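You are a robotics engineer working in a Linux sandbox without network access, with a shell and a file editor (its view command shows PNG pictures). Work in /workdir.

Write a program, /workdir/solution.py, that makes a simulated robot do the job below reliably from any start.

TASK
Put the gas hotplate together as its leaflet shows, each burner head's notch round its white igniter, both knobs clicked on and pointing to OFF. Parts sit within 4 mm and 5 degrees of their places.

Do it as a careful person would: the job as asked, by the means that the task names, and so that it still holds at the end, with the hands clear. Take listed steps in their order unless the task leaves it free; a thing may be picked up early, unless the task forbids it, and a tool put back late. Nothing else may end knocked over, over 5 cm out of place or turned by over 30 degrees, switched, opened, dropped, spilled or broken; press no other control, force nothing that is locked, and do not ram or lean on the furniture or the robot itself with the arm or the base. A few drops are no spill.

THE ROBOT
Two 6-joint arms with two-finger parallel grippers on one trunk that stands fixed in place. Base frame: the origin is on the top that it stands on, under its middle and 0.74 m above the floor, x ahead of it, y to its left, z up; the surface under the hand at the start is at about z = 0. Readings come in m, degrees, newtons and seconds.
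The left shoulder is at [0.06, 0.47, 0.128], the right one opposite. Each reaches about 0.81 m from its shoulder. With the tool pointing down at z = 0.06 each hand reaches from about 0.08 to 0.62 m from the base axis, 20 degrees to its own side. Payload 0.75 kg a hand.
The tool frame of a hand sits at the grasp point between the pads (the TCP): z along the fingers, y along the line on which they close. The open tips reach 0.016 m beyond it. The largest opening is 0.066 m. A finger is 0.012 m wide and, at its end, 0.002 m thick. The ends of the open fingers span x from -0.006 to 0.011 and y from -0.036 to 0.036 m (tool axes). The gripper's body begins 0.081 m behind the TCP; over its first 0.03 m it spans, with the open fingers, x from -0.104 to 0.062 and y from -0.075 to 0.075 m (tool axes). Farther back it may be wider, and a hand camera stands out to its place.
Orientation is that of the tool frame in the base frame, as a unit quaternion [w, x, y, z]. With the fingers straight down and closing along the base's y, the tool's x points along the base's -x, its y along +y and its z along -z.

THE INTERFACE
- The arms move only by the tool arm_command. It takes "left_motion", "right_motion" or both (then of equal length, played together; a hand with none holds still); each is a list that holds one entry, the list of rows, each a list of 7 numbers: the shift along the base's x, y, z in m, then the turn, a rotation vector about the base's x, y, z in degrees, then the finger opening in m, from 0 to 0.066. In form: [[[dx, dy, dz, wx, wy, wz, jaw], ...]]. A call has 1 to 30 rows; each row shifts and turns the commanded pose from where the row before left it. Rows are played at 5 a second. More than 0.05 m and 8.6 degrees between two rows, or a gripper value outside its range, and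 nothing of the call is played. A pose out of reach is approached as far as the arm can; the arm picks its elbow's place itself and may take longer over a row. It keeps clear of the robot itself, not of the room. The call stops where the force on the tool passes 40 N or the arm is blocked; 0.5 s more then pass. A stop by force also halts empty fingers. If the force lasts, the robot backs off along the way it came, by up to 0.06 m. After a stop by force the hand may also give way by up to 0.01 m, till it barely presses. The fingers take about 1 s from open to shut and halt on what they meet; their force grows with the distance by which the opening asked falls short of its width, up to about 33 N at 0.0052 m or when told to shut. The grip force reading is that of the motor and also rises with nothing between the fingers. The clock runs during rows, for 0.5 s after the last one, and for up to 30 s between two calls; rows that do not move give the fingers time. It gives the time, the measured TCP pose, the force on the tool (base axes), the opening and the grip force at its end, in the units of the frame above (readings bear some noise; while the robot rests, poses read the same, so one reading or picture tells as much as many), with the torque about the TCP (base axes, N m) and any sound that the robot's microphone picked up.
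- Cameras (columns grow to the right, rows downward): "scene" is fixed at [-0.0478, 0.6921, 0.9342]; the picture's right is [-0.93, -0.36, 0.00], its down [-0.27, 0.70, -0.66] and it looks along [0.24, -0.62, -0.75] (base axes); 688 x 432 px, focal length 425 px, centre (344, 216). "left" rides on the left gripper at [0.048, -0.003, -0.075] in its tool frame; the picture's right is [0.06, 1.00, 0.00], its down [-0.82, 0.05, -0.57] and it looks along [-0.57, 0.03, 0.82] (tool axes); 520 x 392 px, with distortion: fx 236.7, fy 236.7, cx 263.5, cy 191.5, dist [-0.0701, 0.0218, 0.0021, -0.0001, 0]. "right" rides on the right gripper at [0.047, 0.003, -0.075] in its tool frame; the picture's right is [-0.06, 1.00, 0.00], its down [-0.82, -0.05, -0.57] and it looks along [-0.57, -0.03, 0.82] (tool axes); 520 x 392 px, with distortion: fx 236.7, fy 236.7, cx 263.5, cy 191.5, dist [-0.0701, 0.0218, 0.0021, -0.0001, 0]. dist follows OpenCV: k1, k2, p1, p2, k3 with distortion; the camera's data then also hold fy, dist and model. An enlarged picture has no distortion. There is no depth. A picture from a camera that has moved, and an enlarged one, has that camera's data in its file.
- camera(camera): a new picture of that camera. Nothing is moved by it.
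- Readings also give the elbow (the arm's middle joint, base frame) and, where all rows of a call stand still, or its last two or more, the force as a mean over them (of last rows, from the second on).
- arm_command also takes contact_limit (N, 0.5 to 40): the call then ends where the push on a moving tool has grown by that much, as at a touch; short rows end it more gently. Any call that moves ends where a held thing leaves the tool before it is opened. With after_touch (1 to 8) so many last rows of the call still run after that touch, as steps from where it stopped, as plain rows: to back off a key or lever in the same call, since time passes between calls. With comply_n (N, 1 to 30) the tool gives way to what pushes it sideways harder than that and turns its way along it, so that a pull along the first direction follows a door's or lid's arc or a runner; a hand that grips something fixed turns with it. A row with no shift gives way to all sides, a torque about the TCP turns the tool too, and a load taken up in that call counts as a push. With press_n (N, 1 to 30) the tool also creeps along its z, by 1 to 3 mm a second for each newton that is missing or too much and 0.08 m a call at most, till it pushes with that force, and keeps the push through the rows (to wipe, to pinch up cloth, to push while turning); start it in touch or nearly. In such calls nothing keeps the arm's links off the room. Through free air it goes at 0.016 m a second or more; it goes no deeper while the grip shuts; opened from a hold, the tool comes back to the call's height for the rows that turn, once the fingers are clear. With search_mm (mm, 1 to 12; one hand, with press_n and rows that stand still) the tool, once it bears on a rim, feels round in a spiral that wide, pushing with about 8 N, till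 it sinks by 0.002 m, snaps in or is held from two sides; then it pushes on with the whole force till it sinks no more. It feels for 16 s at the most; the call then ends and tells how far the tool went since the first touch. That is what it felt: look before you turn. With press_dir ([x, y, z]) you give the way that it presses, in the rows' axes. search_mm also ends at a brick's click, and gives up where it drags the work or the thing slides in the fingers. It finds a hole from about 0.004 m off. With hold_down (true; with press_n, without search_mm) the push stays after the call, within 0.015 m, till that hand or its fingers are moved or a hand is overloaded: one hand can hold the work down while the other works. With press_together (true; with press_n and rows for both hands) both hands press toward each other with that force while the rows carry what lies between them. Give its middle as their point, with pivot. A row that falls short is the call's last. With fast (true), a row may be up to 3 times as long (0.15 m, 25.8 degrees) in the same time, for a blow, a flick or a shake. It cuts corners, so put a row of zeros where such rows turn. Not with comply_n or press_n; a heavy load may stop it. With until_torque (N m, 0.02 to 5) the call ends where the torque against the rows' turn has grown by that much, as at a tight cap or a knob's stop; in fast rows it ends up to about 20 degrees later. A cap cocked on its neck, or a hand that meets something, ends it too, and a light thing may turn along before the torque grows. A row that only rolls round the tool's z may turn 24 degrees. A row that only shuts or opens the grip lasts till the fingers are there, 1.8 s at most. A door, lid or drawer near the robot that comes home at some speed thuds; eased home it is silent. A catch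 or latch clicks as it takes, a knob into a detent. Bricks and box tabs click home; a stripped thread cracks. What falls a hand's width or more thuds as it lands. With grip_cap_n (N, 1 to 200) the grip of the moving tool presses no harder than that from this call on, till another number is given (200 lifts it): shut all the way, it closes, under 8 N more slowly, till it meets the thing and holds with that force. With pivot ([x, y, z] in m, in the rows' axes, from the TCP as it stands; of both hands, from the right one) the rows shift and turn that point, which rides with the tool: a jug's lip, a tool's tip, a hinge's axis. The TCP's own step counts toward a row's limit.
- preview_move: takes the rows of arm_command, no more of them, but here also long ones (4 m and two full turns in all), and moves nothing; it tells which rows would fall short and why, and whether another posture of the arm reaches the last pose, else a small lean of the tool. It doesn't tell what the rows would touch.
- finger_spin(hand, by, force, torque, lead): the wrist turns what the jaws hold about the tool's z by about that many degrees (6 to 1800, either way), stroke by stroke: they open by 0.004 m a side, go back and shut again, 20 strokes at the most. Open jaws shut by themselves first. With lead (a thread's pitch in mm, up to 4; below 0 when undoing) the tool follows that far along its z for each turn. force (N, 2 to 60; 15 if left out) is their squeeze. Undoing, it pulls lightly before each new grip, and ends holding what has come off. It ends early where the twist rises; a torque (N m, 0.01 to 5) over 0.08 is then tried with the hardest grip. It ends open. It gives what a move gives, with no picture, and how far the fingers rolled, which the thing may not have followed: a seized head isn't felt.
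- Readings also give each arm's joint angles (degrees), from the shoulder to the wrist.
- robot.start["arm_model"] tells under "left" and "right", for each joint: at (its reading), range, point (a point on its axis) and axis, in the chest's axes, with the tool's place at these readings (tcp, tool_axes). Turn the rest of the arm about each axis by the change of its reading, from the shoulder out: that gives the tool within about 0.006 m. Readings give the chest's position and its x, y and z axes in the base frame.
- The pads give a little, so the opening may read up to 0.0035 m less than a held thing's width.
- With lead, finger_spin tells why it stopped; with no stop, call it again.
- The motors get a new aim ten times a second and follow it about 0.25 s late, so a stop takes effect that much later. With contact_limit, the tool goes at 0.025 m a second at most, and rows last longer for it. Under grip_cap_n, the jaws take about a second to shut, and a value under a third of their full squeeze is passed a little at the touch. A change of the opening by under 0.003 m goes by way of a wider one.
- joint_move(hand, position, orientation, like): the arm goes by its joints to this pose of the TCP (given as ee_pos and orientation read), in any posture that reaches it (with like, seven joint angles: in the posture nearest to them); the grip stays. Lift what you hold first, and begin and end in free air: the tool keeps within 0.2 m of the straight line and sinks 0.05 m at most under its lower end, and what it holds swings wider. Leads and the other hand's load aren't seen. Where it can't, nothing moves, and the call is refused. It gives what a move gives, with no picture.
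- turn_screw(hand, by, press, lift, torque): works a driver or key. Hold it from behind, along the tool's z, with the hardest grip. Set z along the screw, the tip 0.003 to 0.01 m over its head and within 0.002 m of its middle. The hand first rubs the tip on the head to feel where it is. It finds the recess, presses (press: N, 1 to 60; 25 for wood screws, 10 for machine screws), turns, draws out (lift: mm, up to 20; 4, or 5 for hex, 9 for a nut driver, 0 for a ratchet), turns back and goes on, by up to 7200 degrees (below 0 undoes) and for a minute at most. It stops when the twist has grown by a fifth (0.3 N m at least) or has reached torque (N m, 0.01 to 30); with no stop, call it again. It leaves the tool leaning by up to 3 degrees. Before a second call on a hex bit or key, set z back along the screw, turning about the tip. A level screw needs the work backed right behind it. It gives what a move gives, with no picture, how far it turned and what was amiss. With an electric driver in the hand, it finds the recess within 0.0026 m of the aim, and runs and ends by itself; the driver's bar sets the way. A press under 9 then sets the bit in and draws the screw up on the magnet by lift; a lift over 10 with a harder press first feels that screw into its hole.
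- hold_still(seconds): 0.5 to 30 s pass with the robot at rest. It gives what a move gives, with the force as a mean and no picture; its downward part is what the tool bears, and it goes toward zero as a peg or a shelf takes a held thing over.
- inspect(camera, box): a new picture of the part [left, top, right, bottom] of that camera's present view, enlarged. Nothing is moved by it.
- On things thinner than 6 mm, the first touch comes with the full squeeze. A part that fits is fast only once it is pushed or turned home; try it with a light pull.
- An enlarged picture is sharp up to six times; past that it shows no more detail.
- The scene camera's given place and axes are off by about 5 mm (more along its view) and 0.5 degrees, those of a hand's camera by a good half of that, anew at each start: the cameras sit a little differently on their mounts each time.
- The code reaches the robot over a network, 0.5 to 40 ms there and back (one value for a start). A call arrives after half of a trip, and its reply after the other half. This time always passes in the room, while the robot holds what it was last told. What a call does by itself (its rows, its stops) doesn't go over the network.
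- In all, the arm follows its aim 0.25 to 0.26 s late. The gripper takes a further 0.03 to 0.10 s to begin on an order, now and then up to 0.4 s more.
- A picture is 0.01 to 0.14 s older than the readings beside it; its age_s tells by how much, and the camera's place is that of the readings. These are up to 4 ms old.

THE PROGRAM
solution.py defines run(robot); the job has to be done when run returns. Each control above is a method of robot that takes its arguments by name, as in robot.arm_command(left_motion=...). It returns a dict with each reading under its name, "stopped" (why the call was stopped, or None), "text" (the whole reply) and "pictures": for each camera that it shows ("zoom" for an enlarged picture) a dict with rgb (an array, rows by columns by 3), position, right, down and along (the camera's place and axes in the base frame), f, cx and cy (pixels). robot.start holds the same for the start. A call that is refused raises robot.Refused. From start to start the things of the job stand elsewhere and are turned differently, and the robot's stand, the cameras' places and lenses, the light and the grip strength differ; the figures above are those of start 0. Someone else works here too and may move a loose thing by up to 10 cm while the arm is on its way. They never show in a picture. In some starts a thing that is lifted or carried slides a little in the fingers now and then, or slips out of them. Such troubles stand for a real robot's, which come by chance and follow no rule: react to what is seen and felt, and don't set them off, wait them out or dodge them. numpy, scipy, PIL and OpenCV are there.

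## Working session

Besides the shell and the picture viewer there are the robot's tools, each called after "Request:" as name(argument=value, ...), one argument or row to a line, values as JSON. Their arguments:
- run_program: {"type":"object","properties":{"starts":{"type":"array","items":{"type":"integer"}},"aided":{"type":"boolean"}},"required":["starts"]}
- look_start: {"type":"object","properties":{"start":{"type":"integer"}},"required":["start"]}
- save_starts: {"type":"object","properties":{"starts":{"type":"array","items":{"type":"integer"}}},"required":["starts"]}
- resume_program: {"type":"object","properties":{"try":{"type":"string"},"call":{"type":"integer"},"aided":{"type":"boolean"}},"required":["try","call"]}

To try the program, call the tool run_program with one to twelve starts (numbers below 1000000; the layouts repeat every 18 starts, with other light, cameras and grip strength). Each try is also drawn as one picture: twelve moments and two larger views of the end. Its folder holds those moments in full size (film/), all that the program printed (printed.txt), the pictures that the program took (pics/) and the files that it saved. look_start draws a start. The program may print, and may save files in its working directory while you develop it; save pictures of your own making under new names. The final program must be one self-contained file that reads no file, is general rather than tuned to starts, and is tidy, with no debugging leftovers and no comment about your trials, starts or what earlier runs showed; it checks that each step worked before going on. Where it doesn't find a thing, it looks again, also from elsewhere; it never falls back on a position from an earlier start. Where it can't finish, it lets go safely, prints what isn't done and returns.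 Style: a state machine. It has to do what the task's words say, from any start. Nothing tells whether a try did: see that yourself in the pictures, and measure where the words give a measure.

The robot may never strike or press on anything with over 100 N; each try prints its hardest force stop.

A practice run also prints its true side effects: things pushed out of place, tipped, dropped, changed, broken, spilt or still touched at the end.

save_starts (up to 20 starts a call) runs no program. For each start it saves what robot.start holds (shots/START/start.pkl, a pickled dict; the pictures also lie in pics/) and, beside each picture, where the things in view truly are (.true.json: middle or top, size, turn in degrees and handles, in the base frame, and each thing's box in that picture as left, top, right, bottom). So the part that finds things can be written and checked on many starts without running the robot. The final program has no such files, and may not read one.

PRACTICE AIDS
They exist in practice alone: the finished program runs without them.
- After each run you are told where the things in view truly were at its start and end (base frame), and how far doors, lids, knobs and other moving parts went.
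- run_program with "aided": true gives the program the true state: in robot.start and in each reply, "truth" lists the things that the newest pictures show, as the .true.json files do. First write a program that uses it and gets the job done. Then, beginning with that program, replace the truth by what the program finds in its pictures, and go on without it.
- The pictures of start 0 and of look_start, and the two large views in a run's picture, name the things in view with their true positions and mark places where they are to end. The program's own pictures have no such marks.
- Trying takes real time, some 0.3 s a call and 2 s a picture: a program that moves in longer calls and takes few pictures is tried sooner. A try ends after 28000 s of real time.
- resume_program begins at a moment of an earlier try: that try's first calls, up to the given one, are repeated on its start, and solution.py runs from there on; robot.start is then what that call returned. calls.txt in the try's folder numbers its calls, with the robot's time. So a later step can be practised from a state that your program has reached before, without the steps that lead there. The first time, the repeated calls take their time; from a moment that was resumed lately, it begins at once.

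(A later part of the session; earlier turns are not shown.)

```bash
cd /workdir && cat dev/spy.py dev/ev.sh dev/margins.py dev/retries.py
```

```text
# ---- development only ----
import pickle, time, traceback
class Spy:
    def __init__(s, robot):
        s._r = robot; s.start = robot.start; s.Refused = robot.Refused; s.log = []; s.notes = []; s.truth = robot.start.get('truth'); s.t = 0
    def __getattr__(s, name):
        def call(**k):
            r = getattr(s._r, name)(**k)
            e = {a: b for a, b in r.items() if a not in ('pictures', 'text')}
            e.update(n=len(s.log) + 1, call=name, args=k, tag=None, pics={c: {a: b for a, b in p.items() if a != 'rgb'} for c, p in r.get('pictures', {}).items()})
            s.log.append(e); s.t = r.get('time', s.t)
            if r.get('truth') and e['pics']: s.truth = r['truth']
            odd = {a: b for a, b in r.items() if a not in s.start and 'mean force' not in a and 'allow' not in a and 'times;' not in a and 'so far' not in a and a not in ('truth', 'taken')}
            if odd: say('REPLY', odd)
            return r
        return call
SPY = None
def say(*a):
    print(f'[{len(SPY.log)} {SPY.t:.0f}s]', *[np.round(x, 2) if isinstance(x, (np.ndarray, float)) else x for x in a])
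def note(what, **k):
    SPY.notes.append(dict(what=what, n=len(SPY.log), **k))
def vec(F): return between(np.eye(4), F)
def hook(owner, name, after):
    f = getattr(owner, name) if not isinstance(owner, dict) else owner[name]
    def g(*a, **k):
        r = f(*a, **k); after(r, *a, **k); return r
    g.__name__ = name
    if isinstance(owner, dict): owner[name] = g
    else: setattr(owner, name, g)
def _looked(v, arm, *a, **k):
    v.n = len(SPY.log); SPY.log[-1].update(frame=v.frame, tool=arm.tool, gap=arm.gap, side=arm.side, joints=arm.joints)
def _scened(v, b, *a, **k):
    v.n = len(SPY.log); SPY.log[-1].update(frame=v.frame)
def true_of(kind, F):
    T = [t for t in SPY.truth or [] if kind.name in t['name']]
    if not T: return ''
    c = apply(F, (0, 0, kind.height / 2)); t = min(T, key=lambda t: norm(np.array(t['centre']) * 1000 - c))
    return f"| truth off {np.round(c - np.array(t['centre']) * 1000, 1)} yaw {wrap(yaw_of(F) - t['yaw'] - 90, kind.period) if kind.period else 0:.1f} tilt {t['tilt']}"
def _measured(fit, view, kind, guess, reach, spread, turned=False):
    note('measure', view=view.n, frame=view.frame, kind=kind.name, guess=guess, reach=reach, spread=spread, turned=turned, out=fit.frame, support=fit.support)
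    if QUIET: return
    if not turned or fit.support > .45: say('  meas', kind.name, 'sup', fit.support, fit.count, 'at', fit.frame[:3, 3].round(1), f'yaw {yaw_of(fit.frame):.1f} tilt {tilt_of(fit.frame):.1f} d', between(guess, fit.frame).round(1), true_of(kind, fit.frame))
def _moved(r, arm, *goals, **k):
    note('move', side=arm.side, err=between(goals[-1], arm.tool), joints=arm.joints, want=arm.posture(goals[-1]), lag=arm.lag, force=arm.force, k=k, at=arm.tool[:3, 3])
hook(Arm, 'look', _looked); hook(Bench, 'scene', _scened); hook(globals(), 'measure', _measured); hook(Arm, 'move', _moved)
hook(Bench, 'calibrate', lambda r, b, s: say('calib', len(s), 'miss', r, 'plate', vec(b.plate), *[(a.offsets.round(1), between(a.given_mount, a.mount).round(1)) for a in b.arms]))
hook(Bench, 'find_leaflet', lambda r, b, look: (note('leaflet', plate=b.plate, leaflet=b.leaflet), say('leaflet', None if b.leaflet is None else (apply(b.leaflet, (96, 0, 0)).round(), round(yaw_of(b.leaflet) - 90)))))
def _wrap_state(name):
    f = getattr(Assembly, name)
    def g(self):
        e = self.errand
        say(name.upper(), *((e.part.kind.name, e.arm.side, 'burner', e.burner, 'from', e.part.frame[:3, 3].round(), 'to', e.target[:3, 3].round(), f'cost {e.cost:.2f} lean {180 - tilt_of(e.tool):.0f} yaws {yaw_of(e.part.frame @ e.tool):.0f} {yaw_of(e.target @ e.tool):.0f}') if name == 'approach' else ()))
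        note('state', name=name, kind=e and e.part.kind.name)
        try: r = f(self)
        except Trouble: raise
        except Exception:
            print(traceback.format_exc()); raise
        if name == 'verify': say('  off target', between(e.target, e.part.frame).round(1), 'seated', e.part.burner)
        if name in ('align', 'insert', 'click', 'put_down') and e.arm.grip is not None: say('  miss', e.arm.miss(e.target @ inv(e.arm.grip)), 'gap', e.arm.gap)
        return r
    setattr(Assembly, name, g)
for _s in State:
    if _s is not State.DONE: _wrap_state(_s.name.lower())
hook(Assembly, 'look_at_load', lambda r, a, **k: say('    grip vs plan', between(inv(a.errand.tool), a.errand.arm.grip).round(1), 'gap', a.errand.arm.gap))
_tb = Bench.take_bearings
FITS = []
hook(Fit, '__init__', lambda r, f, *a, **k: FITS.append(f))
def _take_bearings(b, arm, views, *a, **k):
    t = arm.tool; FITS.clear(); r = _tb(b, arm, views, *a, **k); f = max(FITS, key=lambda f: f.support)
    for view in views: note('bearings', view=view.n, frame=view.frame, out=f.frame, plate=b.plate, parts=[(p.kind.name, p.frame) for p in b.parts if p.burner], hidden=np.packbits(view.hidden), ok=r)
    say('  bearings', r, 'sup', f.support, f.count, between(t, arm.tool)); return r
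Bench.take_bearings = _take_bearings
def _trace(name):
    f = getattr(Arm, name)
    def g(arm, *a, **k):
        n = len(SPY.notes); t = arm.tool; f0 = arm.force[2]
        try: return f(arm, *a, **k)
        finally:
            M = [m for m in SPY.notes[n:] if m['what'] == 'move']
            z0 = a[0][2, 3] if name == 'lower' else t[2, 3]
            if M: say(' ', name, f'{t[2, 3] - z0:.1f}/{f0:.0f}', ' '.join(f"{m['at'][2] - z0:.1f}/{m['force'][2]:.0f}" for m in M), 'stray', max(norm(m['at'][:2] - t[:2, 3]) for m in M))
    setattr(Arm, name, g)
_trace('lower'); _trace('rise')
QUIET = []
def _quiet(owner, name, tell):
    f = owner[name] if isinstance(owner, dict) else getattr(owner, name)
    def g(*a, **k):
        QUIET.append(1); n = len(SPY.notes); t = time.process_time()
        try: r = f(*a, **k)
        finally: QUIET.pop()
        tell(r, [m for m in SPY.notes[n:] if m['what'] == 'measure'], time.process_time() - t, *a, **k); return r
    if isinstance(owner, dict): owner[name] = g
    else: setattr(owner, name, g)
_quiet(globals(), 'measure_load', lambda r, M, t, arm, kind: say('  load', kind.name, bool(r), 'sup', M[0]['support'], max(m['support'] for m in M), len(M), 'at', (arm.tool @ arm.grip)[:3, 3].round(1), 'd', between(M[0]['guess'], arm.tool @ arm.grip).round(1), true_of(kind, arm.tool @ arm.grip)))
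_quiet(Bench, 'spot_askew', lambda r, M, t, b, arm, kind, near: say('  askew', kind.name, 'near', np.round(near), len(M), 'best', max([m['support'] for m in M] + [0.0]), f'cpu {t:.0f}'))
hook(Bench, 'add', lambda r, b, kind, F: say('  ADD', kind.name, F[:3, 3].round(1), f'tilt {tilt_of(F):.0f}', true_of(kind, F)))
_phm = Bench.plate_has_moved
def _plate_has_moved(b):
    FITS.clear(); r = _phm(b); f = FITS[-1]
    say('  plate moved', r, 'sup', f.support, f.count, between(b.plate, f.frame)); return r
Bench.plate_has_moved = _plate_has_moved
_run = run
def run(robot):
    global SPY
    np.set_printoptions(suppress=True, linewidth=200, legacy='1.25')
    SPY = Spy(robot); t = time.time()
    try: _run(SPY)
    except Exception: print(traceback.format_exc())
    finally:
        pickle.dump(SPY.log, open('log.pkl', 'wb')); pickle.dump(SPY.notes, open('notes.pkl', 'wb'))
        print(f'real {time.time() - t:.0f} s, cpu {time.process_time():.0f} s, pictures', sum(bool(e['pics']) for e in SPY.log)); print('.' + ' ' * 2500 + '.')
#!/bin/bash
# ev.sh NNN : the program's own prints per start
for d in /workdir/runs/$1_start*; do echo "== $(basename $d)"; awk '{ if (match($0,/^\[[0-9]+/)) n=substr($0,2,RLENGTH-1)+0; else if (length($0)<400) print n": "$0 }' $d/printed.txt | sed 's/; the commanded pose.*//' | cut -c1-130 | head -${2:-14}; done
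"""final true offsets per kind over aided runs; head twist measured in VERIFY vs truth"""
import pickle,sys,glob,re,numpy as np
R={}; tw=[]; lat=[]
for d in sorted(sum((glob.glob(f'/workdir/runs/{n}_*') for n in sys.argv[1:]),[])):
    L=pickle.load(open(d+'/log.pkl','rb'))
    P=next(np.array(t['centre'])*1000 for e in L for t in e.get('truth') or [] if 'gas' in t['name'])
    P=np.array([round((P[0]+21.5)/10)*10,round(P[1]/5)*5]); last={}
    for e in L[-45:]:
        for t in (e.get('truth') or []) if e['pics'] else []:
            c=np.array(t['centre'])*1000; s=np.sign(c[1]-P[1]); off=c[:2]-P-(-108*('knob' in t['name']),88*s)
            if np.hypot(*off)<15: last[t['name'],s]=(np.hypot(*off),abs((t['yaw']+135)%90-45) if 'pan' not in t['name'] and 'cap' not in t['name'] else 0,t['tilt'])
    for (k,s),v in last.items():
        R.setdefault(k,[]).append(v)
        if v[0]>3 or v[1]>2: print(d[14:],k,s,np.round(v,1))
    T=open(d+'/printed.txt').read().split('\n')
    for a,b in zip(T,T[1:]):
        if 'meas burner head' in a and re.search(r'seated -?1',b):
            m=re.findall(r'yaw (-?[\d.]+)',a); own=float(re.findall(r'(-?[\d.]+) *\] seated',b)[0]); tw.append((own,float(m[0])-float(m[1])))
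    F=[(np.hypot(*e[s+'_force'][:2]),abs(e[s+'_force'][2])) for e in L for s in('left','right') if s+'_force' in e]
    lat.append(np.max(F,0).round().astype(int).tolist())
for k,v in R.items(): v=np.array(v); print(k,len(v),'xy',np.percentile(v[:,0],[50,90,100]).round(1),'yaw',np.bincount(v[:,1].astype(int)),'tilt',v[:,2].max())
tw=np.array(tw); e=tw[:,0]-tw[:,1]; print('head twist err',e.mean().round(2),e.std().round(2),np.abs(e).max().round(1),'measured mean',tw[:,0].mean().round(2),tw[:,0].std().round(2))
print(lat)
import sys,glob,re
for d in sorted(sum((glob.glob(f'/workdir/runs/{n}_*') for n in sys.argv[1:]),[])):
    T=open(d+'/printed.txt').read().split('\n'); cur=None; out=[]
    for l in T:
        m=re.match(r'\[(\d+) \d+s\] ([A-Z_]+)( .*)?',l)
        if m:
            st=m[2]
            if st in('APPROACH','FINISH'):
                if cur and (len(cur[2])>1 or cur[2] and len(cur[2][0])>3): print(d[14:],cur[0],cur[1],' || '.join(' '.join(a) for a in cur[2]))
                cur=[m[1],(m[3] or '').replace(' burner','').split()[:1],[]]
            if st=='INSERT': cur[2].append([])
        elif cur and st=='INSERT':
            if ' lower ' in l: cur[2][-1].append('%.0f'%(float(l.split(' stray')[0].split()[-1].split('/')[0])-4))
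            if ' miss ' in l: cur[2][-1].append('(%.1f,%.1f)'%tuple(map(float,re.findall(r'-?[\d.]+',l.split('miss')[1])[:2])))
```

Request:
run_program(
  starts=[104,122,140,141,142,143],
  aided=true,
)

```text
start 104: the program ran to its end; ended at 1680 s after 1293 calls; force stops 0; side effects: none; picture: runs/023_start104/film.png
truly, at the start (base frame, m): drip pan middle [0.401, 0.331, 0.01], turned -84.0 degrees; burner head middle [0.536, 0.392, 0.01], turned -163.0 degrees; burner cap middle [0.061, 0.259, 0.008], turned 165.0 degrees; small grate middle [0.412, -0.277, 0.021], turned -89.0 degrees; drip pan middle [0.251, 0.361, 0.01], turned -104.0 degrees; burner head middle [0.435, 0.464, 0.01], turned 40.0 degrees; burner cap middle [0.541, -0.41, 0.008], turned -39.0 degrees; small grate middle [0.222, -0.303, 0.021], turned -98.0 degrees; red knob middle [0.254, -0.48, 0.014], turned -101.0 degrees; red knob middle [0.435, -0.408, 0.014], turned -46.0 degrees; gas hotplate middle [0.298, 0.035, 0.039], turned -90.0 degrees; hotplate leaflet middle [0.579, 0.022, 0.133], turned -89.0 degrees
truly, at the end (base frame, m): drip pan middle [0.32, -0.053, 0.063], turned -59.0 degrees; burner head middle [0.32, -0.053, 0.072], turned -90.0 degrees; burner cap middle [0.322, 0.123, 0.084], turned -152.0 degrees; small grate middle [0.32, 0.124, 0.078], turned -180.0 degrees; drip pan middle [0.321, 0.124, 0.063], turned -116.0 degrees; burner head middle [0.32, 0.123, 0.072], turned -91.0 degrees; burner cap middle [0.322, -0.052, 0.084], turned 6.0 degrees; small grate middle [0.319, -0.054, 0.078], turned -90.0 degrees; red knob middle [0.212, -0.053, 0.08], turned -90.0 degrees; red knob middle [0.212, 0.123, 0.08], turned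 -90.0 degrees; coffee filter ring middle [0.305, -0.795, 0.013], turned -90.0 degrees; coffee basket middle [0.355, -0.915, 0.023], turned -90.0 degrees; linen tray middle [0.325, 0.92, 0.023], turned 0.0 degrees; pump stem middle [0.235, -0.985, 0.08], turned -90.0 degrees
                                                                                                                                                                                                                                                                                                                                                                                                                                                                                                                                                                                                                                                                                                                                                                                                                                                                                                                                                                                                                                                                                                                                                                                                                                                                                                                                                                                                                                                                                                                                                                                                                                                                                                                                                                                                                                                                                                                                                                                                                                                                                                                                                                                                            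                                                                                                                                                                                                                                                                                                                                                                                      .

start 122: the program ran to its end; ended at 7440 s after 6543 calls; force stops 0; side effects: none; picture: runs/023_start122/film.png
truly, at the start (base frame, m): drip pan middle [0.401, 0.331, 0.01], turned -84.0 degrees; burner head middle [0.536, 0.392, 0.01], turned -163.0 degrees; burner cap middle [0.061, 0.259, 0.008], turned 165.0 degrees; small grate middle [0.412, -0.277, 0.021], turned -89.0 degrees; drip pan middle [0.251, 0.361, 0.01], turned -104.0 degrees; burner head middle [0.435, 0.464, 0.01], turned 40.0 degrees; burner cap middle [0.541, -0.41, 0.008], turned -39.0 degrees; small grate middle [0.222, -0.303, 0.021], turned -98.0 degrees; red knob middle [0.254, -0.48, 0.014], turned -101.0 degrees; red knob middle [0.435, -0.408, 0.014], turned -46.0 degrees; gas hotplate middle [0.298, 0.035, 0.039], turned -90.0 degrees; hotplate leaflet middle [0.579, 0.022, 0.133], turned -89.0 degrees
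truly, at the end (base frame, m): drip pan middle [0.321, -0.052, 0.063], turned -54.0 degrees; burner head middle [0.363, -0.476, 0.01], turned 91.0 degrees; burner cap middle [0.061, 0.259, 0.008], turned 165.0 degrees; small grate middle [0.412, -0.277, 0.021], turned -89.0 degrees; drip pan middle [0.321, 0.125, 0.063], turned -116.0 degrees; burner head middle [0.32, 0.124, 0.072], turned -89.0 degrees; burner cap middle [0.541, -0.41, 0.008], turned -39.0 degrees; small grate middle [0.222, -0.303, 0.021], turned -98.0 degrees; red knob middle [0.104, -0.178, 0.014], turned -90.0 degrees; red knob middle [0.465, -0.456, 0.014], turned -90.0 degrees; coffee filter ring middle [0.305, -0.795, 0.013], turned -90.0 degrees; coffee basket middle [0.355, -0.915, 0.023], turned -90.0 degrees; linen tray middle [0.325, 0.92, 0.023], turned 0.0 degrees
                                                                                                                                                                                                                                                                                                                                                                                                                                                                                                                                                                                                                                                                                                                                                                                                                                                                                                                                                                                                                                                                                                                                                                                                                                                                                                                                                                                                                                                                                                                                                                                                 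                                                                                                                                                                                                                                                                                                                                                                                                                                                                                                                                                                                                                                                                                                                                                                                                                                                                                                                                                                                                 .

start 140: the program ran to its end; ended at 1624 s after 1259 calls; force stops 0; side effects: none; picture: runs/023_start140/film.png
truly, at the start (base frame, m): drip pan middle [0.401, 0.331, 0.01], turned -84.0 degrees; burner head middle [0.536, 0.392, 0.01], turned -163.0 degrees; burner cap middle [0.061, 0.259, 0.008], turned 165.0 degrees; small grate middle [0.412, -0.277, 0.021], turned -89.0 degrees; drip pan middle [0.251, 0.361, 0.01], turned -104.0 degrees; burner head middle [0.435, 0.464, 0.01], turned 40.0 degrees; burner cap middle [0.541, -0.41, 0.008], turned -39.0 degrees; small grate middle [0.222, -0.303, 0.021], turned -98.0 degrees; red knob middle [0.254, -0.48, 0.014], turned -101.0 degrees; red knob middle [0.435, -0.408, 0.014], turned -46.0 degrees; gas hotplate middle [0.298, 0.035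, 0.039], turned -90.0 degrees; hotplate leaflet middle [0.579, 0.022, 0.133], turned -89.0 degrees
truly, at the end (base frame, m): drip pan middle [0.32, -0.051, 0.063], turned -59.0 degrees; burner head middle [0.32, -0.053, 0.072], turned -90.0 degrees; burner cap middle [0.319, 0.123, 0.084], turned -150.0 degrees; small grate middle [0.319, -0.054, 0.078], turned 0.0 degrees; drip pan middle [0.32, 0.123, 0.063], turned -116.0 degrees; burner head middle [0.319, 0.123, 0.072], turned -91.0 degrees; burner cap middle [0.319, -0.052, 0.084], turned 6.0 degrees; small grate middle [0.32, 0.123, 0.078], turned -90.0 degrees; red knob middle [0.212, -0.053, 0.08], turned -90.0 degrees; red knob middle [0.212, 0.123, 0.08], turned -90.0 degrees; coffee filter ring middle [0.305, -0.795, 0.013], turned -90.0 degrees; coffee basket middle [0.355, -0.915, 0.023], turned -90.0 degrees; linen tray middle [0.325, 0.92, 0.023], turned 0.0 degrees
                                                                                                                                                                                                                                                                                                                                                                                                                                                                                                                                                                                                                                                                                                                                                                                                                                                                                                                                                                                                                                                                                                                                                                                                                                                                                                                                                                                                                                                                                                    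                                                                                                                                                                                                                                                                                                                                                                                                                                                                                                                                                                                                                                                                                                                                                                                                                                                                                                                                                                                                                                                                                              .

start 141: the program ran to its end; ended at 4978 s after 2996 calls; force stops 0; side effects: none; picture: runs/023_start141/film.png
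truly, at the start (base frame, m): drip pan middle [0.459, 0.263, 0.01], turned -82.0 degrees; burner head middle [0.536, 0.395, 0.01], turned 40.0 degrees; burner cap middle [0.23, 0.462, 0.008], turned -51.0 degrees; small grate middle [0.535, -0.378, 0.021], turned 168.0 degrees; drip pan middle [0.289, 0.336, 0.01], turned 109.0 degrees; burner head middle [0.431, 0.424, 0.01], turned -57.0 degrees; burner cap middle [0.401, -0.277, 0.008], turned 18.0 degrees; small grate middle [0.231, -0.361, 0.021], turned 12.0 degrees; red knob middle [0.238, -0.495, 0.014], turned 106.0 degrees; red knob middle [0.381, -0.436, 0.014], turned -130.0 degrees; gas hotplate middle [0.348, -0.015, 0.039], turned -90.0 degrees; hotplate leaflet middle [0.608, -0.057, 0.133], turned -89.0 degrees
truly, at the end (base frame, m): drip pan middle [0.371, -0.103, 0.063], turned -56.0 degrees; burner head middle [0.37, 0.072, 0.072], turned -91.0 degrees; burner cap middle [0.37, 0.073, 0.084], turned -97.0 degrees; small grate middle [0.37, 0.074, 0.078], turned -180.0 degrees; drip pan middle [0.368, 0.073, 0.063], turned 58.0 degrees; burner head middle [0.37, -0.103, 0.072], turned -89.0 degrees; burner cap middle [0.37, -0.104, 0.084], turned -12.0 degrees; small grate middle [0.371, -0.103, 0.078], turned 0.0 degrees; red knob middle [0.238, -0.495, 0.014], turned 106.0 degrees; red knob middle [0.381, -0.436, 0.014], turned -130.0 degrees; coffee filter ring middle [0.355, -0.845, 0.013], turned -90.0 degrees; linen tray middle [0.375, 0.87, 0.023], turned 0.0 degrees; coffee basket middle [0.405, -0.965, 0.023], turned -90.0 degrees
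                                                                                                                                                                                                                                                                                                                                                                                                                                                                                                                                                                                                                                                                                                                                                                                                                                                                                                                                                                                                                                                                                                                                                                                                                                                                                                                                                                                                                                                                                                                                                                                                                                                                                                                                                                                                                                                                                                                                                                                                                                                                                                                                                                                                                                                                                                                                                                                                                                                                                                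                                                                                                  .

start 142: the program ran to its end; ended at 1676 s after 1302 calls; force stops 0; side effects: none; picture: runs/023_start142/film.png
truly, at the start (base frame, m): drip pan middle [0.44, 0.385, 0.01], turned 177.0 degrees; burner head middle [0.323, 0.35, 0.01], turned 85.0 degrees; burner cap middle [0.334, 0.512, 0.008], turned -154.0 degrees; small grate middle [0.48, -0.326, 0.021], turned -86.0 degrees; drip pan middle [0.15, 0.305, 0.01], turned -74.0 degrees; burner head middle [0.457, 0.521, 0.01], turned -18.0 degrees; burner cap middle [0.498, -0.452, 0.008], turned -60.0 degrees; small grate middle [0.259, -0.303, 0.021], turned -108.0 degrees; red knob middle [0.373, -0.481, 0.014], turned 75.0 degrees; red knob middle [0.573, -0.53, 0.014], turned -46.0 degrees; gas hotplate middle [0.349, -0.015, 0.039], turned -90.0 degrees; hotplate leaflet middle [0.587, 0.071, 0.133], turned -90.0 degrees
truly, at the end (base frame, m): drip pan middle [0.369, -0.101, 0.063], turned 169.0 degrees; burner head middle [0.371, 0.073, 0.072], turned -93.0 degrees; burner cap middle [0.371, 0.074, 0.084], turned 144.0 degrees; small grate middle [0.369, -0.104, 0.078], turned -90.0 degrees; drip pan middle [0.368, 0.073, 0.063], turned -72.0 degrees; burner head middle [0.37, -0.103, 0.072], turned -90.0 degrees; burner cap middle [0.37, -0.102, 0.084], turned 59.0 degrees; small grate middle [0.371, 0.074, 0.078], turned -180.0 degrees; red knob middle [0.262, -0.103, 0.08], turned -90.0 degrees; red knob middle [0.262, 0.073, 0.08], turned -90.0 degrees; coffee filter ring middle [0.355, -0.845, 0.013], turned -90.0 degrees; linen tray middle [0.375, 0.87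, 0.023], turned 0.0 degrees; coffee basket middle [0.405, -0.965, 0.023], turned -90.0 degrees
                                                                                                                                                                                                                                                                                                                                                                                                                                                                                                                                                                                                                                                                                                                                                                                                                                                                                                                                                                                                                                                                                                                                                                                                                                                                                                                                                                                                                                                                                                                                                                                                                                                                                                                                                                                                                                                                                                                                                                                                                                                                                                                                                                                                                                                                                                                                                                                                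                                                                                                                                                                                                  .

start 143: the program ran to its end; ended at 1952 s after 1423 calls; force stops 0; side effects: none; picture: runs/023_start143/film.png
truly, at the start (base frame, m): drip pan middle [0.46, 0.339, 0.01], turned -76.0 degrees; burner head middle [0.666, 0.382, 0.01], turned 69.0 degrees; burner cap middle [0.278, 0.474, 0.008], turned 168.0 degrees; small grate middle [0.497, -0.304, 0.021], turned -160.0 degrees; drip pan middle [0.187, 0.338, 0.01], turned 15.0 degrees; burner head middle [0.367, 0.483, 0.01], turned 111.0 degrees; burner cap middle [0.379, -0.442, 0.008], turned -125.0 degrees; small grate middle [0.153, -0.244, 0.021], turned 3.0 degrees; red knob middle [0.503, -0.116, 0.014], turned -92.0 degrees; red knob middle [0.21, -0.407, 0.014], turned 75.0 degrees; coffee filter ring middle [0.355, -0.795, 0.013], turned -90.0 degrees; gas hotplate middle [0.348, 0.035, 0.039], turned -90.0 degrees; coffee basket middle [0.405, -0.915, 0.023], turned -90.0 degrees; hotplate leaflet middle [0.642, 0.041, 0.133], turned -89.0 degrees
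truly, at the end (base frame, m): drip pan middle [0.371, -0.054, 0.063], turned -48.0 degrees; burner head middle [0.37, -0.052, 0.072], turned -88.0 degrees; burner cap middle [0.371, 0.122, 0.084], turned 123.0 degrees; small grate middle [0.369, -0.054, 0.078], turned -180.0 degrees; drip pan middle [0.37, 0.124, 0.063], turned 0.0 degrees; burner head middle [0.37, 0.123, 0.072], turned -91.0 degrees; burner cap middle [0.37, -0.052, 0.084], turned -64.0 degrees; small grate middle [0.369, 0.124, 0.078], turned -90.0 degrees; red knob middle [0.262, 0.123, 0.08], turned -90.0 degrees; red knob middle [0.262, -0.053, 0.08], turned -90.0 degrees; coffee filter ring middle [0.355, -0.795, 0.013], turned -90.0 degrees; coffee basket middle [0.405, -0.915, 0.023], turned -90.0 degrees; linen tray middle [0.375, 0.92, 0.023], turned 0.0 degrees; pump stem middle [0.285, -0.985, 0.08], turned -90.0 degrees
                                                                                                                                                                                                                                                                                                                                                                                                                                                                                                                                                                                                                                                                                                                                                                                                                                                                                                                                                                                                                                                                                                                                                                                                                                                                                                                                                                                                                                                                                                                                         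                                                                                                                                                                                                                                                                                                                                                                                                                                                                                                                                                                                                                                                                                                                                                                                                                                                                                                                                                                                                                                                         .
```

```bash
cd /workdir; dev/ev.sh 023 45; python3 dev/retries.py 023 | cut -c1-260
```

```text
== 023_start104
883: CARRY: stopped in row 4 (right hand): the held thing left the tool
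1291: real 1437 s, cpu 149 s, pictures 342
== 023_start122
442: CARRY: stopped in row 20 (right hand): the held thing left the tool
813: WITHDRAW: the burner head does not go in
1056: ALIGN: the burner head does not sit right in the hand
1358: WITHDRAW: the burner head does not go in
1644: WITHDRAW: the burner head does not go in
1866: ALIGN: the burner head does not sit right in the hand
2083: ALIGN: the burner head does not sit right in the hand
2372: WITHDRAW: the burner head does not go in
2555: ALIGN: the burner head does not sit right in the hand
2844: WITHDRAW: the burner head does not go in
3129: WITHDRAW: the burner head does not go in
3274: ALIGN: the burner head does not sit right in the hand
3332: CARRY: stopped in row 1 (right hand): the held thing left the tool
3493: ALIGN: the burner head does not sit right in the hand
3790: WITHDRAW: the burner head does not go in
4087: WITHDRAW: the burner head does not go in
4312: ALIGN: the burner head does not sit right in the hand
4552: ALIGN: the burner head does not sit right in the hand
4841: WITHDRAW: the burner head does not go in
5124: ALIGN: the burner head does not sit right in the hand
5417: WITHDRAW: the burner head does not go in
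5707: WITHDRAW: the burner head does not go in
5914: ALIGN: the burner head does not sit right in the hand
6220: WITHDRAW: the burner head does not go in
6512: ALIGN: the burner head does not sit right in the hand
6542: Not done: the right burner head.
6542: Not done: the left burner cap.
6542: Not done: the right burner cap.
6542: Not done: the left grate.
6542: Not done: the right grate.
6542: Not done: the left knob.
6542: Not done: the right knob.
6542: real 7976 s, cpu 391 s, pictures 1033
== 023_start140
1257: real 1288 s, cpu 93 s, pictures 329
== 023_start141
275: GRASP: stopped in row 3 (left hand): the held thing left the tool
668: CARRY: stopped in row 1 (right hand): the held thing left the tool
1674: CALIBRATE: the hands' cameras do not agree on the hotplate
1732: CALIBRATE: the hands' cameras do not agree on the hotplate
1790: CALIBRATE: the hands' cameras do not agree on the hotplate
1848: CALIBRATE: the hands' cameras do not agree on the hotplate
1906: CALIBRATE: the hands' cameras do not agree on the hotplate
1964: CALIBRATE: the hands' cameras do not agree on the hotplate
2022: CALIBRATE: the hands' cameras do not agree on the hotplate
2080: CALIBRATE: the hands' cameras do not agree on the hotplate
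2138: CALIBRATE: the hands' cameras do not agree on the hotplate
2196: CALIBRATE: the hands' cameras do not agree on the hotplate
2254: CALIBRATE: the hands' cameras do not agree on the hotplate
2312: CALIBRATE: the hands' cameras do not agree on the hotplate
2370: CALIBRATE: the hands' cameras do not agree on the hotplate
2428: CALIBRATE: the hands' cameras do not agree on the hotplate
2486: CALIBRATE: the hands' cameras do not agree on the hotplate
2544: CALIBRATE: the hands' cameras do not agree on the hotplate
2602: CALIBRATE: the hands' cameras do not agree on the hotplate
2660: CALIBRATE: the hands' cameras do not agree on the hotplate
2718: CALIBRATE: the hands' cameras do not agree on the hotplate
2776: CALIBRATE: the hands' cameras do not agree on the hotplate
2834: CALIBRATE: the hands' cameras do not agree on the hotplate
2892: CALIBRATE: the hands' cameras do not agree on the hotplate
2950: CALIBRATE: the hands' cameras do not agree on the hotplate
2996: Not done: the left knob.
2996: Not done: the right knob.
2996: real 3441 s, cpu 419 s, pictures 1232
== 023_start142
1301: real 1364 s, cpu 98 s, pictures 336
== 023_start143
205: CARRY: stopped in row 11 (left hand): the held thing left the tool
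434: CARRY: stopped in row 10 (left hand): the held thing left the tool
865: CARRY: stopped in row 1 (right hand): the held thing left the tool
1421: real 1511 s, cpu 165 s, pictures 385
023_start104 422 ['head'] 10 10 (-0.3,0.9) || 0 (-0.2,1.3)
023_start122 555 ['head'] 15 15 (0.2,0.7) || 15 15 (-1.3,-0.9) || 15 15 (-0.5,0.3) || 15 15 (-0.8,-0.8) || 15 15 (0.2,-0.2) || 15 15 (-0.6,1.0)
023_start122 842 ['head'] 12 12 (-0.0,2.6) || 14 13 (0.7,0.5) || 15 15 (-1.2,-0.0) || 13 13 (-0.3,-0.9) || 14 13 (0.8,-0.7)
023_start122 1093 ['head'] 15 14 (-0.1,-0.2) || 15 15 (0.1,0.0) || 15 14 (-1.2,0.0) || 14 14 (-1.7,-1.6) || 14 14 (-0.3,-2.2) || 15 15 (-1.8,-0.8)
023_start122 1388 ['head'] 15 15 (0.1,0.4) || 15 15 (-0.8,-1.5) || 12 10 (-2.2,3.9) || 15 15 (-0.9,-1.1) || 15 14 (-1.1,-0.2) || 15 15 (-1.8,-0.0)
023_start122 1678 ['head'] 15 13 (-0.5,-1.2) || 15 15 (-1.1,-1.7) || 14 14 (-0.4,-1.2) || 14 14 (-1.9,-2.6)
023_start122 1895 ['head'] 15 13 (-0.0,-0.5) || 13 13 (0.2,0.1) || 13 13 (-0.8,0.7) || 15 14 (-0.3,-0.2)
023_start122 2116 ['head'] 11 10 (0.6,0.9) || 11 11 (-0.2,0.7) || 11 10 (0.5,1.5) || 15 15 (-0.7,-0.2) || 11 11 (-1.1,2.2) || 11 11 (-1.5,2.3)
023_start122 2400 ['head'] 13 13 (-0.4,-1.4) || 14 13 (0.4,-1.1) || 12 13 (0.0,0.2)
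023_start122 2583 ['head'] 14 14 (-0.6,0.6) || 14 14 (-0.4,-2.4) || 15 15 (-0.3,0.3) || 14 14 (-0.4,-0.7) || 15 14 (0.1,-2.3) || 15 14 (-0.2,0.0)
023_start122 2878 ['head'] 15 15 (-0.9,-1.4) || 16 15 (-0.0,-0.7) || 15 15 (-0.7,0.4) || 15 15 (-1.7,-0.9) || 15 15 (0.7,-0.4) || 15 15 (-1.6,0.5)
023_start122 3160 ['head'] 14 12 (0.8,-0.4) || 15 13 (-0.5,0.9)
023_start122 3344 ['head'] 13 13 (-0.4,-0.3) || 15 14 (-0.4,-1.1) || 14 13 (-0.4,-0.2)
023_start122 3526 ['head'] 15 15 (-0.4,-0.0) || 11 11 (-1.2,2.4) || 10 10 (-1.1,2.5) || 14 14 (-1.2,-1.3) || 15 15 (0.5,-0.1) || 14 14 (-2.0,2.2)
023_start122 3817 ['head'] 15 15 (-0.3,0.0) || 15 15 (-0.7,0.2) || 15 15 (0.1,0.8) || 15 15 (-2.0,-2.5) || 16 15 (0.5,-0.2) || 15 15 (-1.1,-1.0)
023_start122 4118 ['head'] 14 13 (0.7,-0.0) || 14 13 (0.3,-0.5) || 13 13 (-0.3,-0.2) || 14 13 (-0.8,-1.9)
023_start122 4342 ['head'] 14 14 (-1.7,-1.5) || 15 15 (-1.2,-1.6) || 15 14 (0.1,3.4) || 15 12 (0.6,-0.7) || 14 12 (-0.1,-1.7)
023_start122 4581 ['head'] 15 14 (-0.7,-1.1) || 15 15 (-0.9,-1.4) || 16 15 (-1.8,-1.0) || 15 15 (-0.1,-0.3) || 15 14 (0.8,-0.4) || 14 10 (-1.9,4.0)
023_start122 4930 ['head'] 14 13 (0.6,-0.6) || 15 14 (-1.2,-2.3) || 15 14 (0.0,0.9) || 14 13 (-0.6,-2.5)
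023_start122 5155 ['head'] 11 10 (0.2,0.8) || 10 10 (0.5,0.9) || 12 11 (0.5,1.5) || 15 15 (-2.0,-1.9) || 14 14 (0.1,-0.3) || 15 14 (-1.0,-0.3)
023_start122 5446 ['head'] 14 14 (-1.2,-0.5) || 14 13 (0.0,-0.4) || 15 15 (0.0,0.3) || 15 15 (-1.3,-2.2) || 15 15 (0.2,0.2) || 15 15 (-1.5,-0.8)
023_start122 5739 ['head'] 14 13 (-1.1,-1.0) || 13 13 (-0.7,-0.9) || 15 14 (-0.4,-0.0) || 14 13 (0.3,-0.4)
023_start122 5944 ['head'] 15 15 (-1.1,-0.5) || 15 15 (-1.1,-0.8) || 16 10 (-2.4,3.6) || 15 15 (-2.0,-0.5) || 15 15 (0.3,-0.4) || 15 15 (-1.1,0.1)
023_start122 6372 ['head'] 15 13 (0.5,-0.6) || 14 13 (-1.2,-1.6) || 15 13 (0.5,0.0)
023_start141 737 ['head'] 11 10 (1.3,0.4) || 1 (1.7,0.7)
```

```bash
cd /workdir && cat src/f_arm.py src/e_chain.py
```

```text
class Trouble(Exception):
    """A step has not worked."""


class Stuck(Trouble):
    """Something holds the hand down."""


class Arm:
    """One arm with its camera. Poses given and taken are the true ones, not the read ones."""

    FRICTION = np.array([0.12, 1.0, 0.35, 0.1, 0.2, 0.12])   # degrees that each joint trails
    HEAVY = np.array([False, True, True, False, False, False])
    OPEN = 66.0

    def __init__(self, robot, side):
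        self.robot, self.side = robot, side
        start = robot.start
        chest = pose(1000 * np.array(start["chest position"]),
                     turn(*turn_of(np.array(start["chest axes"]).T)))
        self.chain = Chain(start["arm_model"][side], chest)
        self.shoulder = self.chain.points[1]
        self.offsets = np.zeros(6)    # true less read joint angles
        self.fix = np.eye(4)          # what the offsets leave over at the place of work
        self.lag = np.zeros(6)        # commanded less read joint angles, apart from the sag
        self.grip = None              # pose of what is held, in the tool's frame
        self.unloaded = None          # upward force on the way down, while nothing bears the tool
        self.jaw = self.OPEN
        self.sounds = ""
        self._take(start)
        self.lens = start["pictures"][side]
        self.given_mount = inv(self.chain.forward(self.joints)[0]) @ camera_frame(self.lens)
        self.mount = self.given_mount

    def _take(self, reply):
        def reading(name):
            return np.array(reply[f"{self.side}_{name}"], float)

        read = pose(1000 * reading("ee_pos"),
                    Rotation.from_quat(np.roll(reading("orientation"), -1)).as_matrix())
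        self._take_pose(read, reading("joint angles")[self.chain.used])
        self.gap = 1000 * float(reading("finger_gap"))
        self.force = reading("mean force" if f"{self.side}_mean force" in reply else "force")

    def _take_pose(self, read, near):
        joints = self.chain.solve(read, near)
        self.joints = near if joints is None else joints

    @property
    def tool(self):
        return self.tool_at(self.joints)

    def tool_at(self, joints):
        return self.fix @ self.chain.forward(joints + self.offsets)[0]

    def hulls(self):
        """Boxes round the arm's links, for masking it in pictures."""
        tool, _, joints = self.chain.forward(self.joints)
        knots, cube = [joints[0], joints[2], joints[4], tool[:3, 3]], block(*[(-45, 45)] * 3)
        return [np.vstack([a + cube, b + cube]) for a, b in zip(knots, knots[1:])]

    def outward(self, point):
        """Heading from the shoulder to a point."""
        return heading(np.asarray(point)[:2] - self.shoulder[:2])

    def drawn_in(self, tool, radius):
        """The pose brought to within a radius of the shoulder, and within reach."""
        out = (tool[:3, 3] - self.shoulder) * (1, 1, 0)
        for pull in max(norm(out) - radius, 0) + np.arange(0, 200, 8):
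            nearer = pose(-pull * unit(out)) @ tool
            if self.room(nearer) > 2:
                return nearer
        return tool

    def posture(self, tool):
        """Read joint angles, with elbow and wrist up, for a true pose; None if there are none."""
        chain, tool = self.chain, inv(self.fix) @ tool
        swing = wrap(self.outward(tool[:3, 3]) - self.outward(chain.tool[:3, 3]))
        joints = chain.rest + [swing * chain.axes[0, 2], 0, 0, 0, 0, 0]
        now, jacobian, _ = chain.forward(joints)
        joints[5] += wrap(yaw_of(tool) - yaw_of(now)) * jacobian[5, 5]
        joints = chain.solve(tool, joints)
        return None if joints is None else wrap(joints - self.offsets)

    def room(self, tool):
        """Degrees that the joints have left at a pose, a straight elbow counting as an end."""
        joints = self.posture(tool)
        return -180.0 if joints is None else min(self.chain.room(joints), (joints[2] - 28) / 2)

    def route(self, goals, speed=40.0):
        """Joint angles on the way through the poses, going round the shoulder."""
        path = [self.joints]
        for goal in goals:
            path += self._leg(path[-1], goal, speed)
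        return path

    def move(self, *goals, speed=40.0):
        """Goes through the poses; a joint that turns back is led by its friction."""
        path = self.route(goals, speed)
        lag, aims = self.lag, [self.joints + self.lag]
        for before, after in zip(path, path[1:]):
            way = np.sign(after - before)
            missing = np.maximum(self.FRICTION - lag * way, 0)
            lead = way * missing * np.minimum(1, np.abs(after - before) / 0.15)
            lag = lag + lead
            if len(aims) == 1 and np.abs(lead).max() > 0.5:
                aims.append(before + lag)
            aims.append(after + lag)
        self._play(aims)
        wanted, short = path[-1] - path[0], path[-1] - self.joints
        followed = (short * np.sign(wanted) < 0.4 * np.abs(wanted)) & (np.abs(wanted) > 0.08)
        self.lag = np.clip(np.where(followed, lag, self.lag), -self.FRICTION, self.FRICTION)

    def _leg(self, first, goal, speed):
        last = self.posture(goal)
        if self.chain.room(last) < 1.5:
            raise Trouble("a pose is out of reach")
        start, end = (self.chain.forward(joints)[0] for joints in (first, last))
        polar = np.array([[norm(p[:2] - self.shoulder[:2]), self.outward(p), p[2]]
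                          for p in (start[:3, 3], end[:3, 3])])
        count = max(norm(end[:3, 3] - start[:3, 3]) / speed, np.abs(last - first).max() / 7)
        path = [first]
        for share in np.linspace(0, 1, int(1.5 * count) + 2)[1:-1]:
            share = share * share * (3 - 2 * share)
            radius, angle, z = polar[0] + share * (polar[1] - polar[0])
            at = np.r_[self.shoulder[:2], z] + turn(z=angle) @ (radius, 0, 0)
            blend = first + share * (last - first)
            joints = self.chain.solve(pose(at, self.chain.forward(blend)[0][:3, :3]), blend)
            path.append(joints if self.chain.room(joints) > 1.5 else blend)
        return path[1:] + [last]

    def _sag(self, joints):
        """Degrees by which the arm's weight bends each joint."""
        tool, _, points = self.chain.forward(joints)
        wrist, tip = (norm(point[:2] - self.shoulder[:2]) for point in (points[4], tool[:3, 3]))
        return np.array([0, wrist / 420, 0.3, 0, (tip - wrist) / 230, 0])

    def _play(self, aims, rest=2):
        """Plays commanded joint angles, the first being the present ones, as rows."""
        tools = [self.chain.forward(aim - self._sag(aim))[0] for aim in aims]
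        rows = []
        for before, after in zip(tools, tools[1:]):
            step = between(before, after)
            parts = int(max(norm(step[:3]) / 49, norm(step[3:]) / 8.4)) + 1
            rows += [np.r_[step[:3] / 1000, step[3:]] / parts] * parts
        rows = [[*map(float, row), self.jaw / 1000] for row in rows + [np.zeros(6)] * rest]
        for first in range(0, len(rows), 30):
            motion = {f"{self.side}_motion": [rows[first:first + 30]]}
            reply = self.robot.arm_command(**motion)
            self._take(reply)
            self.sounds += str(reply.get("heard", ""))
            stop = reply["stopped"] or next((key for key in reply if "out of reach" in key), None)
            if stop:
                self.lag = np.zeros(6)
                raise Trouble(stop)
        self.lag = aims[-1] - self.joints

    def ease(self):
        """Takes the command back up till the tool bears only lightly."""
        for _ in range(10):
            if self.force[2] - self.unloaded > 3.5:
                lag, jacobian = self.lag, self.chain.forward(self.joints)[1]
                up = np.linalg.solve(jacobian, (0, 0, 1.2, 0, 0, 0))
                self._play([self.joints + lag, self.joints + lag + up])
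                self.lag = lag

    def set_jaw(self, opening):
        self.jaw = float(np.clip(opening, 0, self.OPEN))
        self._play([self.joints + self.lag], rest=4)

    def _tip(self):
        """The point that counts, in the tool's frame: the held part's foot, else the fingertips."""
        return pose(FINGERTIP if self.grip is None else self.grip[:3, 3])

    def miss(self, goal):
        """The step from the tip to where it is when the tool is at a pose."""
        return between(self.tool @ self._tip(), goal @ self._tip())

    def nudge(self, goal, drop=0.0):
        """A small step toward a pose, taken sideways by the light joints and down by drop."""
        tool = self.tool
        jacobian = self.chain.forward(self.joints + self.offsets)[1]
        rows = jacobian.copy()
        rows[:3] += np.cross(np.radians(jacobian[3:].T), tool[:3, :3] @ self._tip()[:3, 3]).T
        weights = np.array([1, 1, 0.05, 0.5, 0.5, 1])
        rows *= weights[:, None]
        effort = np.diag(np.where(self.HEAVY, 30, 0.2))
        sideways = np.linalg.solve(rows.T @ rows + effort ** 2,
                                   rows.T @ (weights * self.miss(goal) * [1, 1, 0, 1, 1, 1]))
        self.move(raised(moved(tool, 0.8 * jacobian @ sideways), -drop))

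    def settle(self, goal, within, nudges=8):
        """Nudges the tool till it is over or under the pose."""
        for _ in range(nudges):
            miss = self.miss(goal)
            if norm(miss[:2]) < within and abs(miss[5]) < 0.6 * within:
                return
            self.nudge(goal)

    def approach(self, goal, within):
        """Comes down to a pose through free air, by ever shorter steps."""
        for _ in range(12):
            above = -self.miss(goal)[2]
            if above > 9:
                self.move(raised(goal, 0.3 * above + 2))
            elif above > 0.7:
                self.nudge(goal, min(above, 0.6 * above + 0.6))
            if self.force[2] > 14:
                self.unloaded = 0.0
                self.ease()
                raise Trouble("something is in the way of the hand")
        self.settle(goal, within)
        self.unloaded = None

    def lower(self, goal, push, steer_to=np.inf):
        """Feels its way down toward a pose till something bears push newtons.

        The tool is steered while it is over steer_to mm above the pose, and is then left to
        whatever guides it.
        """
        if self.unloaded is None:
            self.unloaded = self.force[2]
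        sinking, heights = True, [np.inf] * 12
        for _ in range(120):
            above, borne = -self.miss(goal)[2], self.force[2] - self.unloaded
            if borne > push + 2 * sinking or above < 0.3 or heights[-12] - above < 1.5:
                break
            heights.append(above)
            drop = min(above, 1.8)
            if above > steer_to and borne < 2.5:
                self.nudge(goal, drop)
            else:
                self.move(raised(self.tool, -drop))
            sinking = above + self.miss(goal)[2] > 0.75 * drop
            if sinking and abs(self.force[2] - self.unloaded) < 3:
                self.unloaded += 0.4 * (self.force[2] - self.unloaded)
        self.ease()

    def rise(self, height, pull=15):
        """Goes straight up, at first by short steps that take up the friction without straying.

        Gives up where the tool stays put under a pull of so many newtons.
        """
        start, done = self.tool, 0.0
        self.unloaded = None
        for _ in range(25):
            self.move(raised(start, min(1.7 * max(done, 0) + 2, height)))
            before, done = done, self.tool[2, 3] - start[2, 3]
            if done > height - 1.5:
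                return
            if done - before < 0.7 and self.force[2] < -pull:
                break
        for _ in range(8):
            if self.force[2] < -4:
                self.move(raised(self.tool, -1))
        raise Stuck("the hand does not come up")

    def let_down(self):
        """Lowers what is held straight down till something bears it."""
        if self.grip is not None:
            self.lower(raised(self.tool, -apply(self.tool, FINGERTIP)[2]), push=4)

    def let_go(self):
        self.grip = None
        if self.jaw < self.gap + 3 < self.OPEN:
            self.set_jaw(self.gap + 14)

    def look(self, points=None, box=None):
        """A view enlarged on some points or a box of pixels, with the fingers masked."""
        if box is None:
            box = box_round(View(self.lens, self.tool @ self.mount), points)
        picture = self.robot.inspect(camera=self.side, box=box)["pictures"]["zoom"]
        self._take_pose(camera_frame(picture) @ inv(self.given_mount), self.joints)
        view = View(picture, self.tool @ self.mount)
        view.hide(finger_shape(self.gap).hulls, self.tool, margin=1.0)
        return view


def box_round(view, points):
    """The box of pixels that holds what the view can show of the points."""
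    low, high = np.zeros(2), view.size
    if points is not None:
        pixels = view.project(points)
        low = np.clip(pixels.min(0), 0, view.size - view.size / 6)
        high = np.clip(pixels.max(0), low + view.size / 6, view.size)
    return [int(value) for value in (*low, *high)]


# --------------------------------------------------------------------------
# The arms
# --------------------------------------------------------------------------

class Chain:
    """Kinematics of one arm, from the robot's own description of it."""

    def __init__(self, model, chest):
        self.used = [k for k, (low, high) in enumerate(model["range"]) if high > low]
        self.rest = np.array(model["at"])[self.used]
        self.limits = np.array(model["range"])[self.used]
        self.points = apply(chest, 1000 * np.array(model["point"])[self.used])
        self.axes = unit(np.array(model["axis"])[self.used] @ chest[:3, :3].T)
        axes = turn(*turn_of(np.array(model["tool_axes"]).T))
        self.tool = chest @ pose(1000 * np.array(model["tcp"]), axes)

    def forward(self, joints):
        """Tool pose, its change per degree of each joint, and the places of the joints."""
        turns = Rotation.from_rotvec(self.axes * (joints - self.rest)[:, None], degrees=True)
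        rot, at = np.eye(3), np.zeros(3)
        points, axes = np.zeros((2, 6, 3))
        for k, own in enumerate(turns.as_matrix()):
            points[k], axes[k] = rot @ self.points[k] + at, rot @ self.axes[k]
            rot = rot @ own
            at = points[k] - rot @ self.points[k]
        tool = pose(at, rot) @ self.tool
        return tool, np.c_[np.radians(np.cross(axes, tool[:3, 3] - points)), axes].T, points

    def solve(self, tool, joints):
        """Joint angles near the given ones that reach the pose, or None."""
        for _ in range(30):
            now, jacobian, _ = self.forward(joints)
            step = between(now, tool)
            if norm(step) < 0.01:
                return joints
            change = np.linalg.solve(jacobian.T @ jacobian + 1e-4 * np.eye(6), jacobian.T @ step)
            joints = joints + change * min(1, 20 / np.abs(change).max())
        return None

    def room(self, joints):
        """Degrees left to the nearest end of a joint's range."""
        if joints is None:
            return -180.0
        return min((joints - self.limits[:, 0]).min(), (self.limits[:, 1] - joints).min())
```

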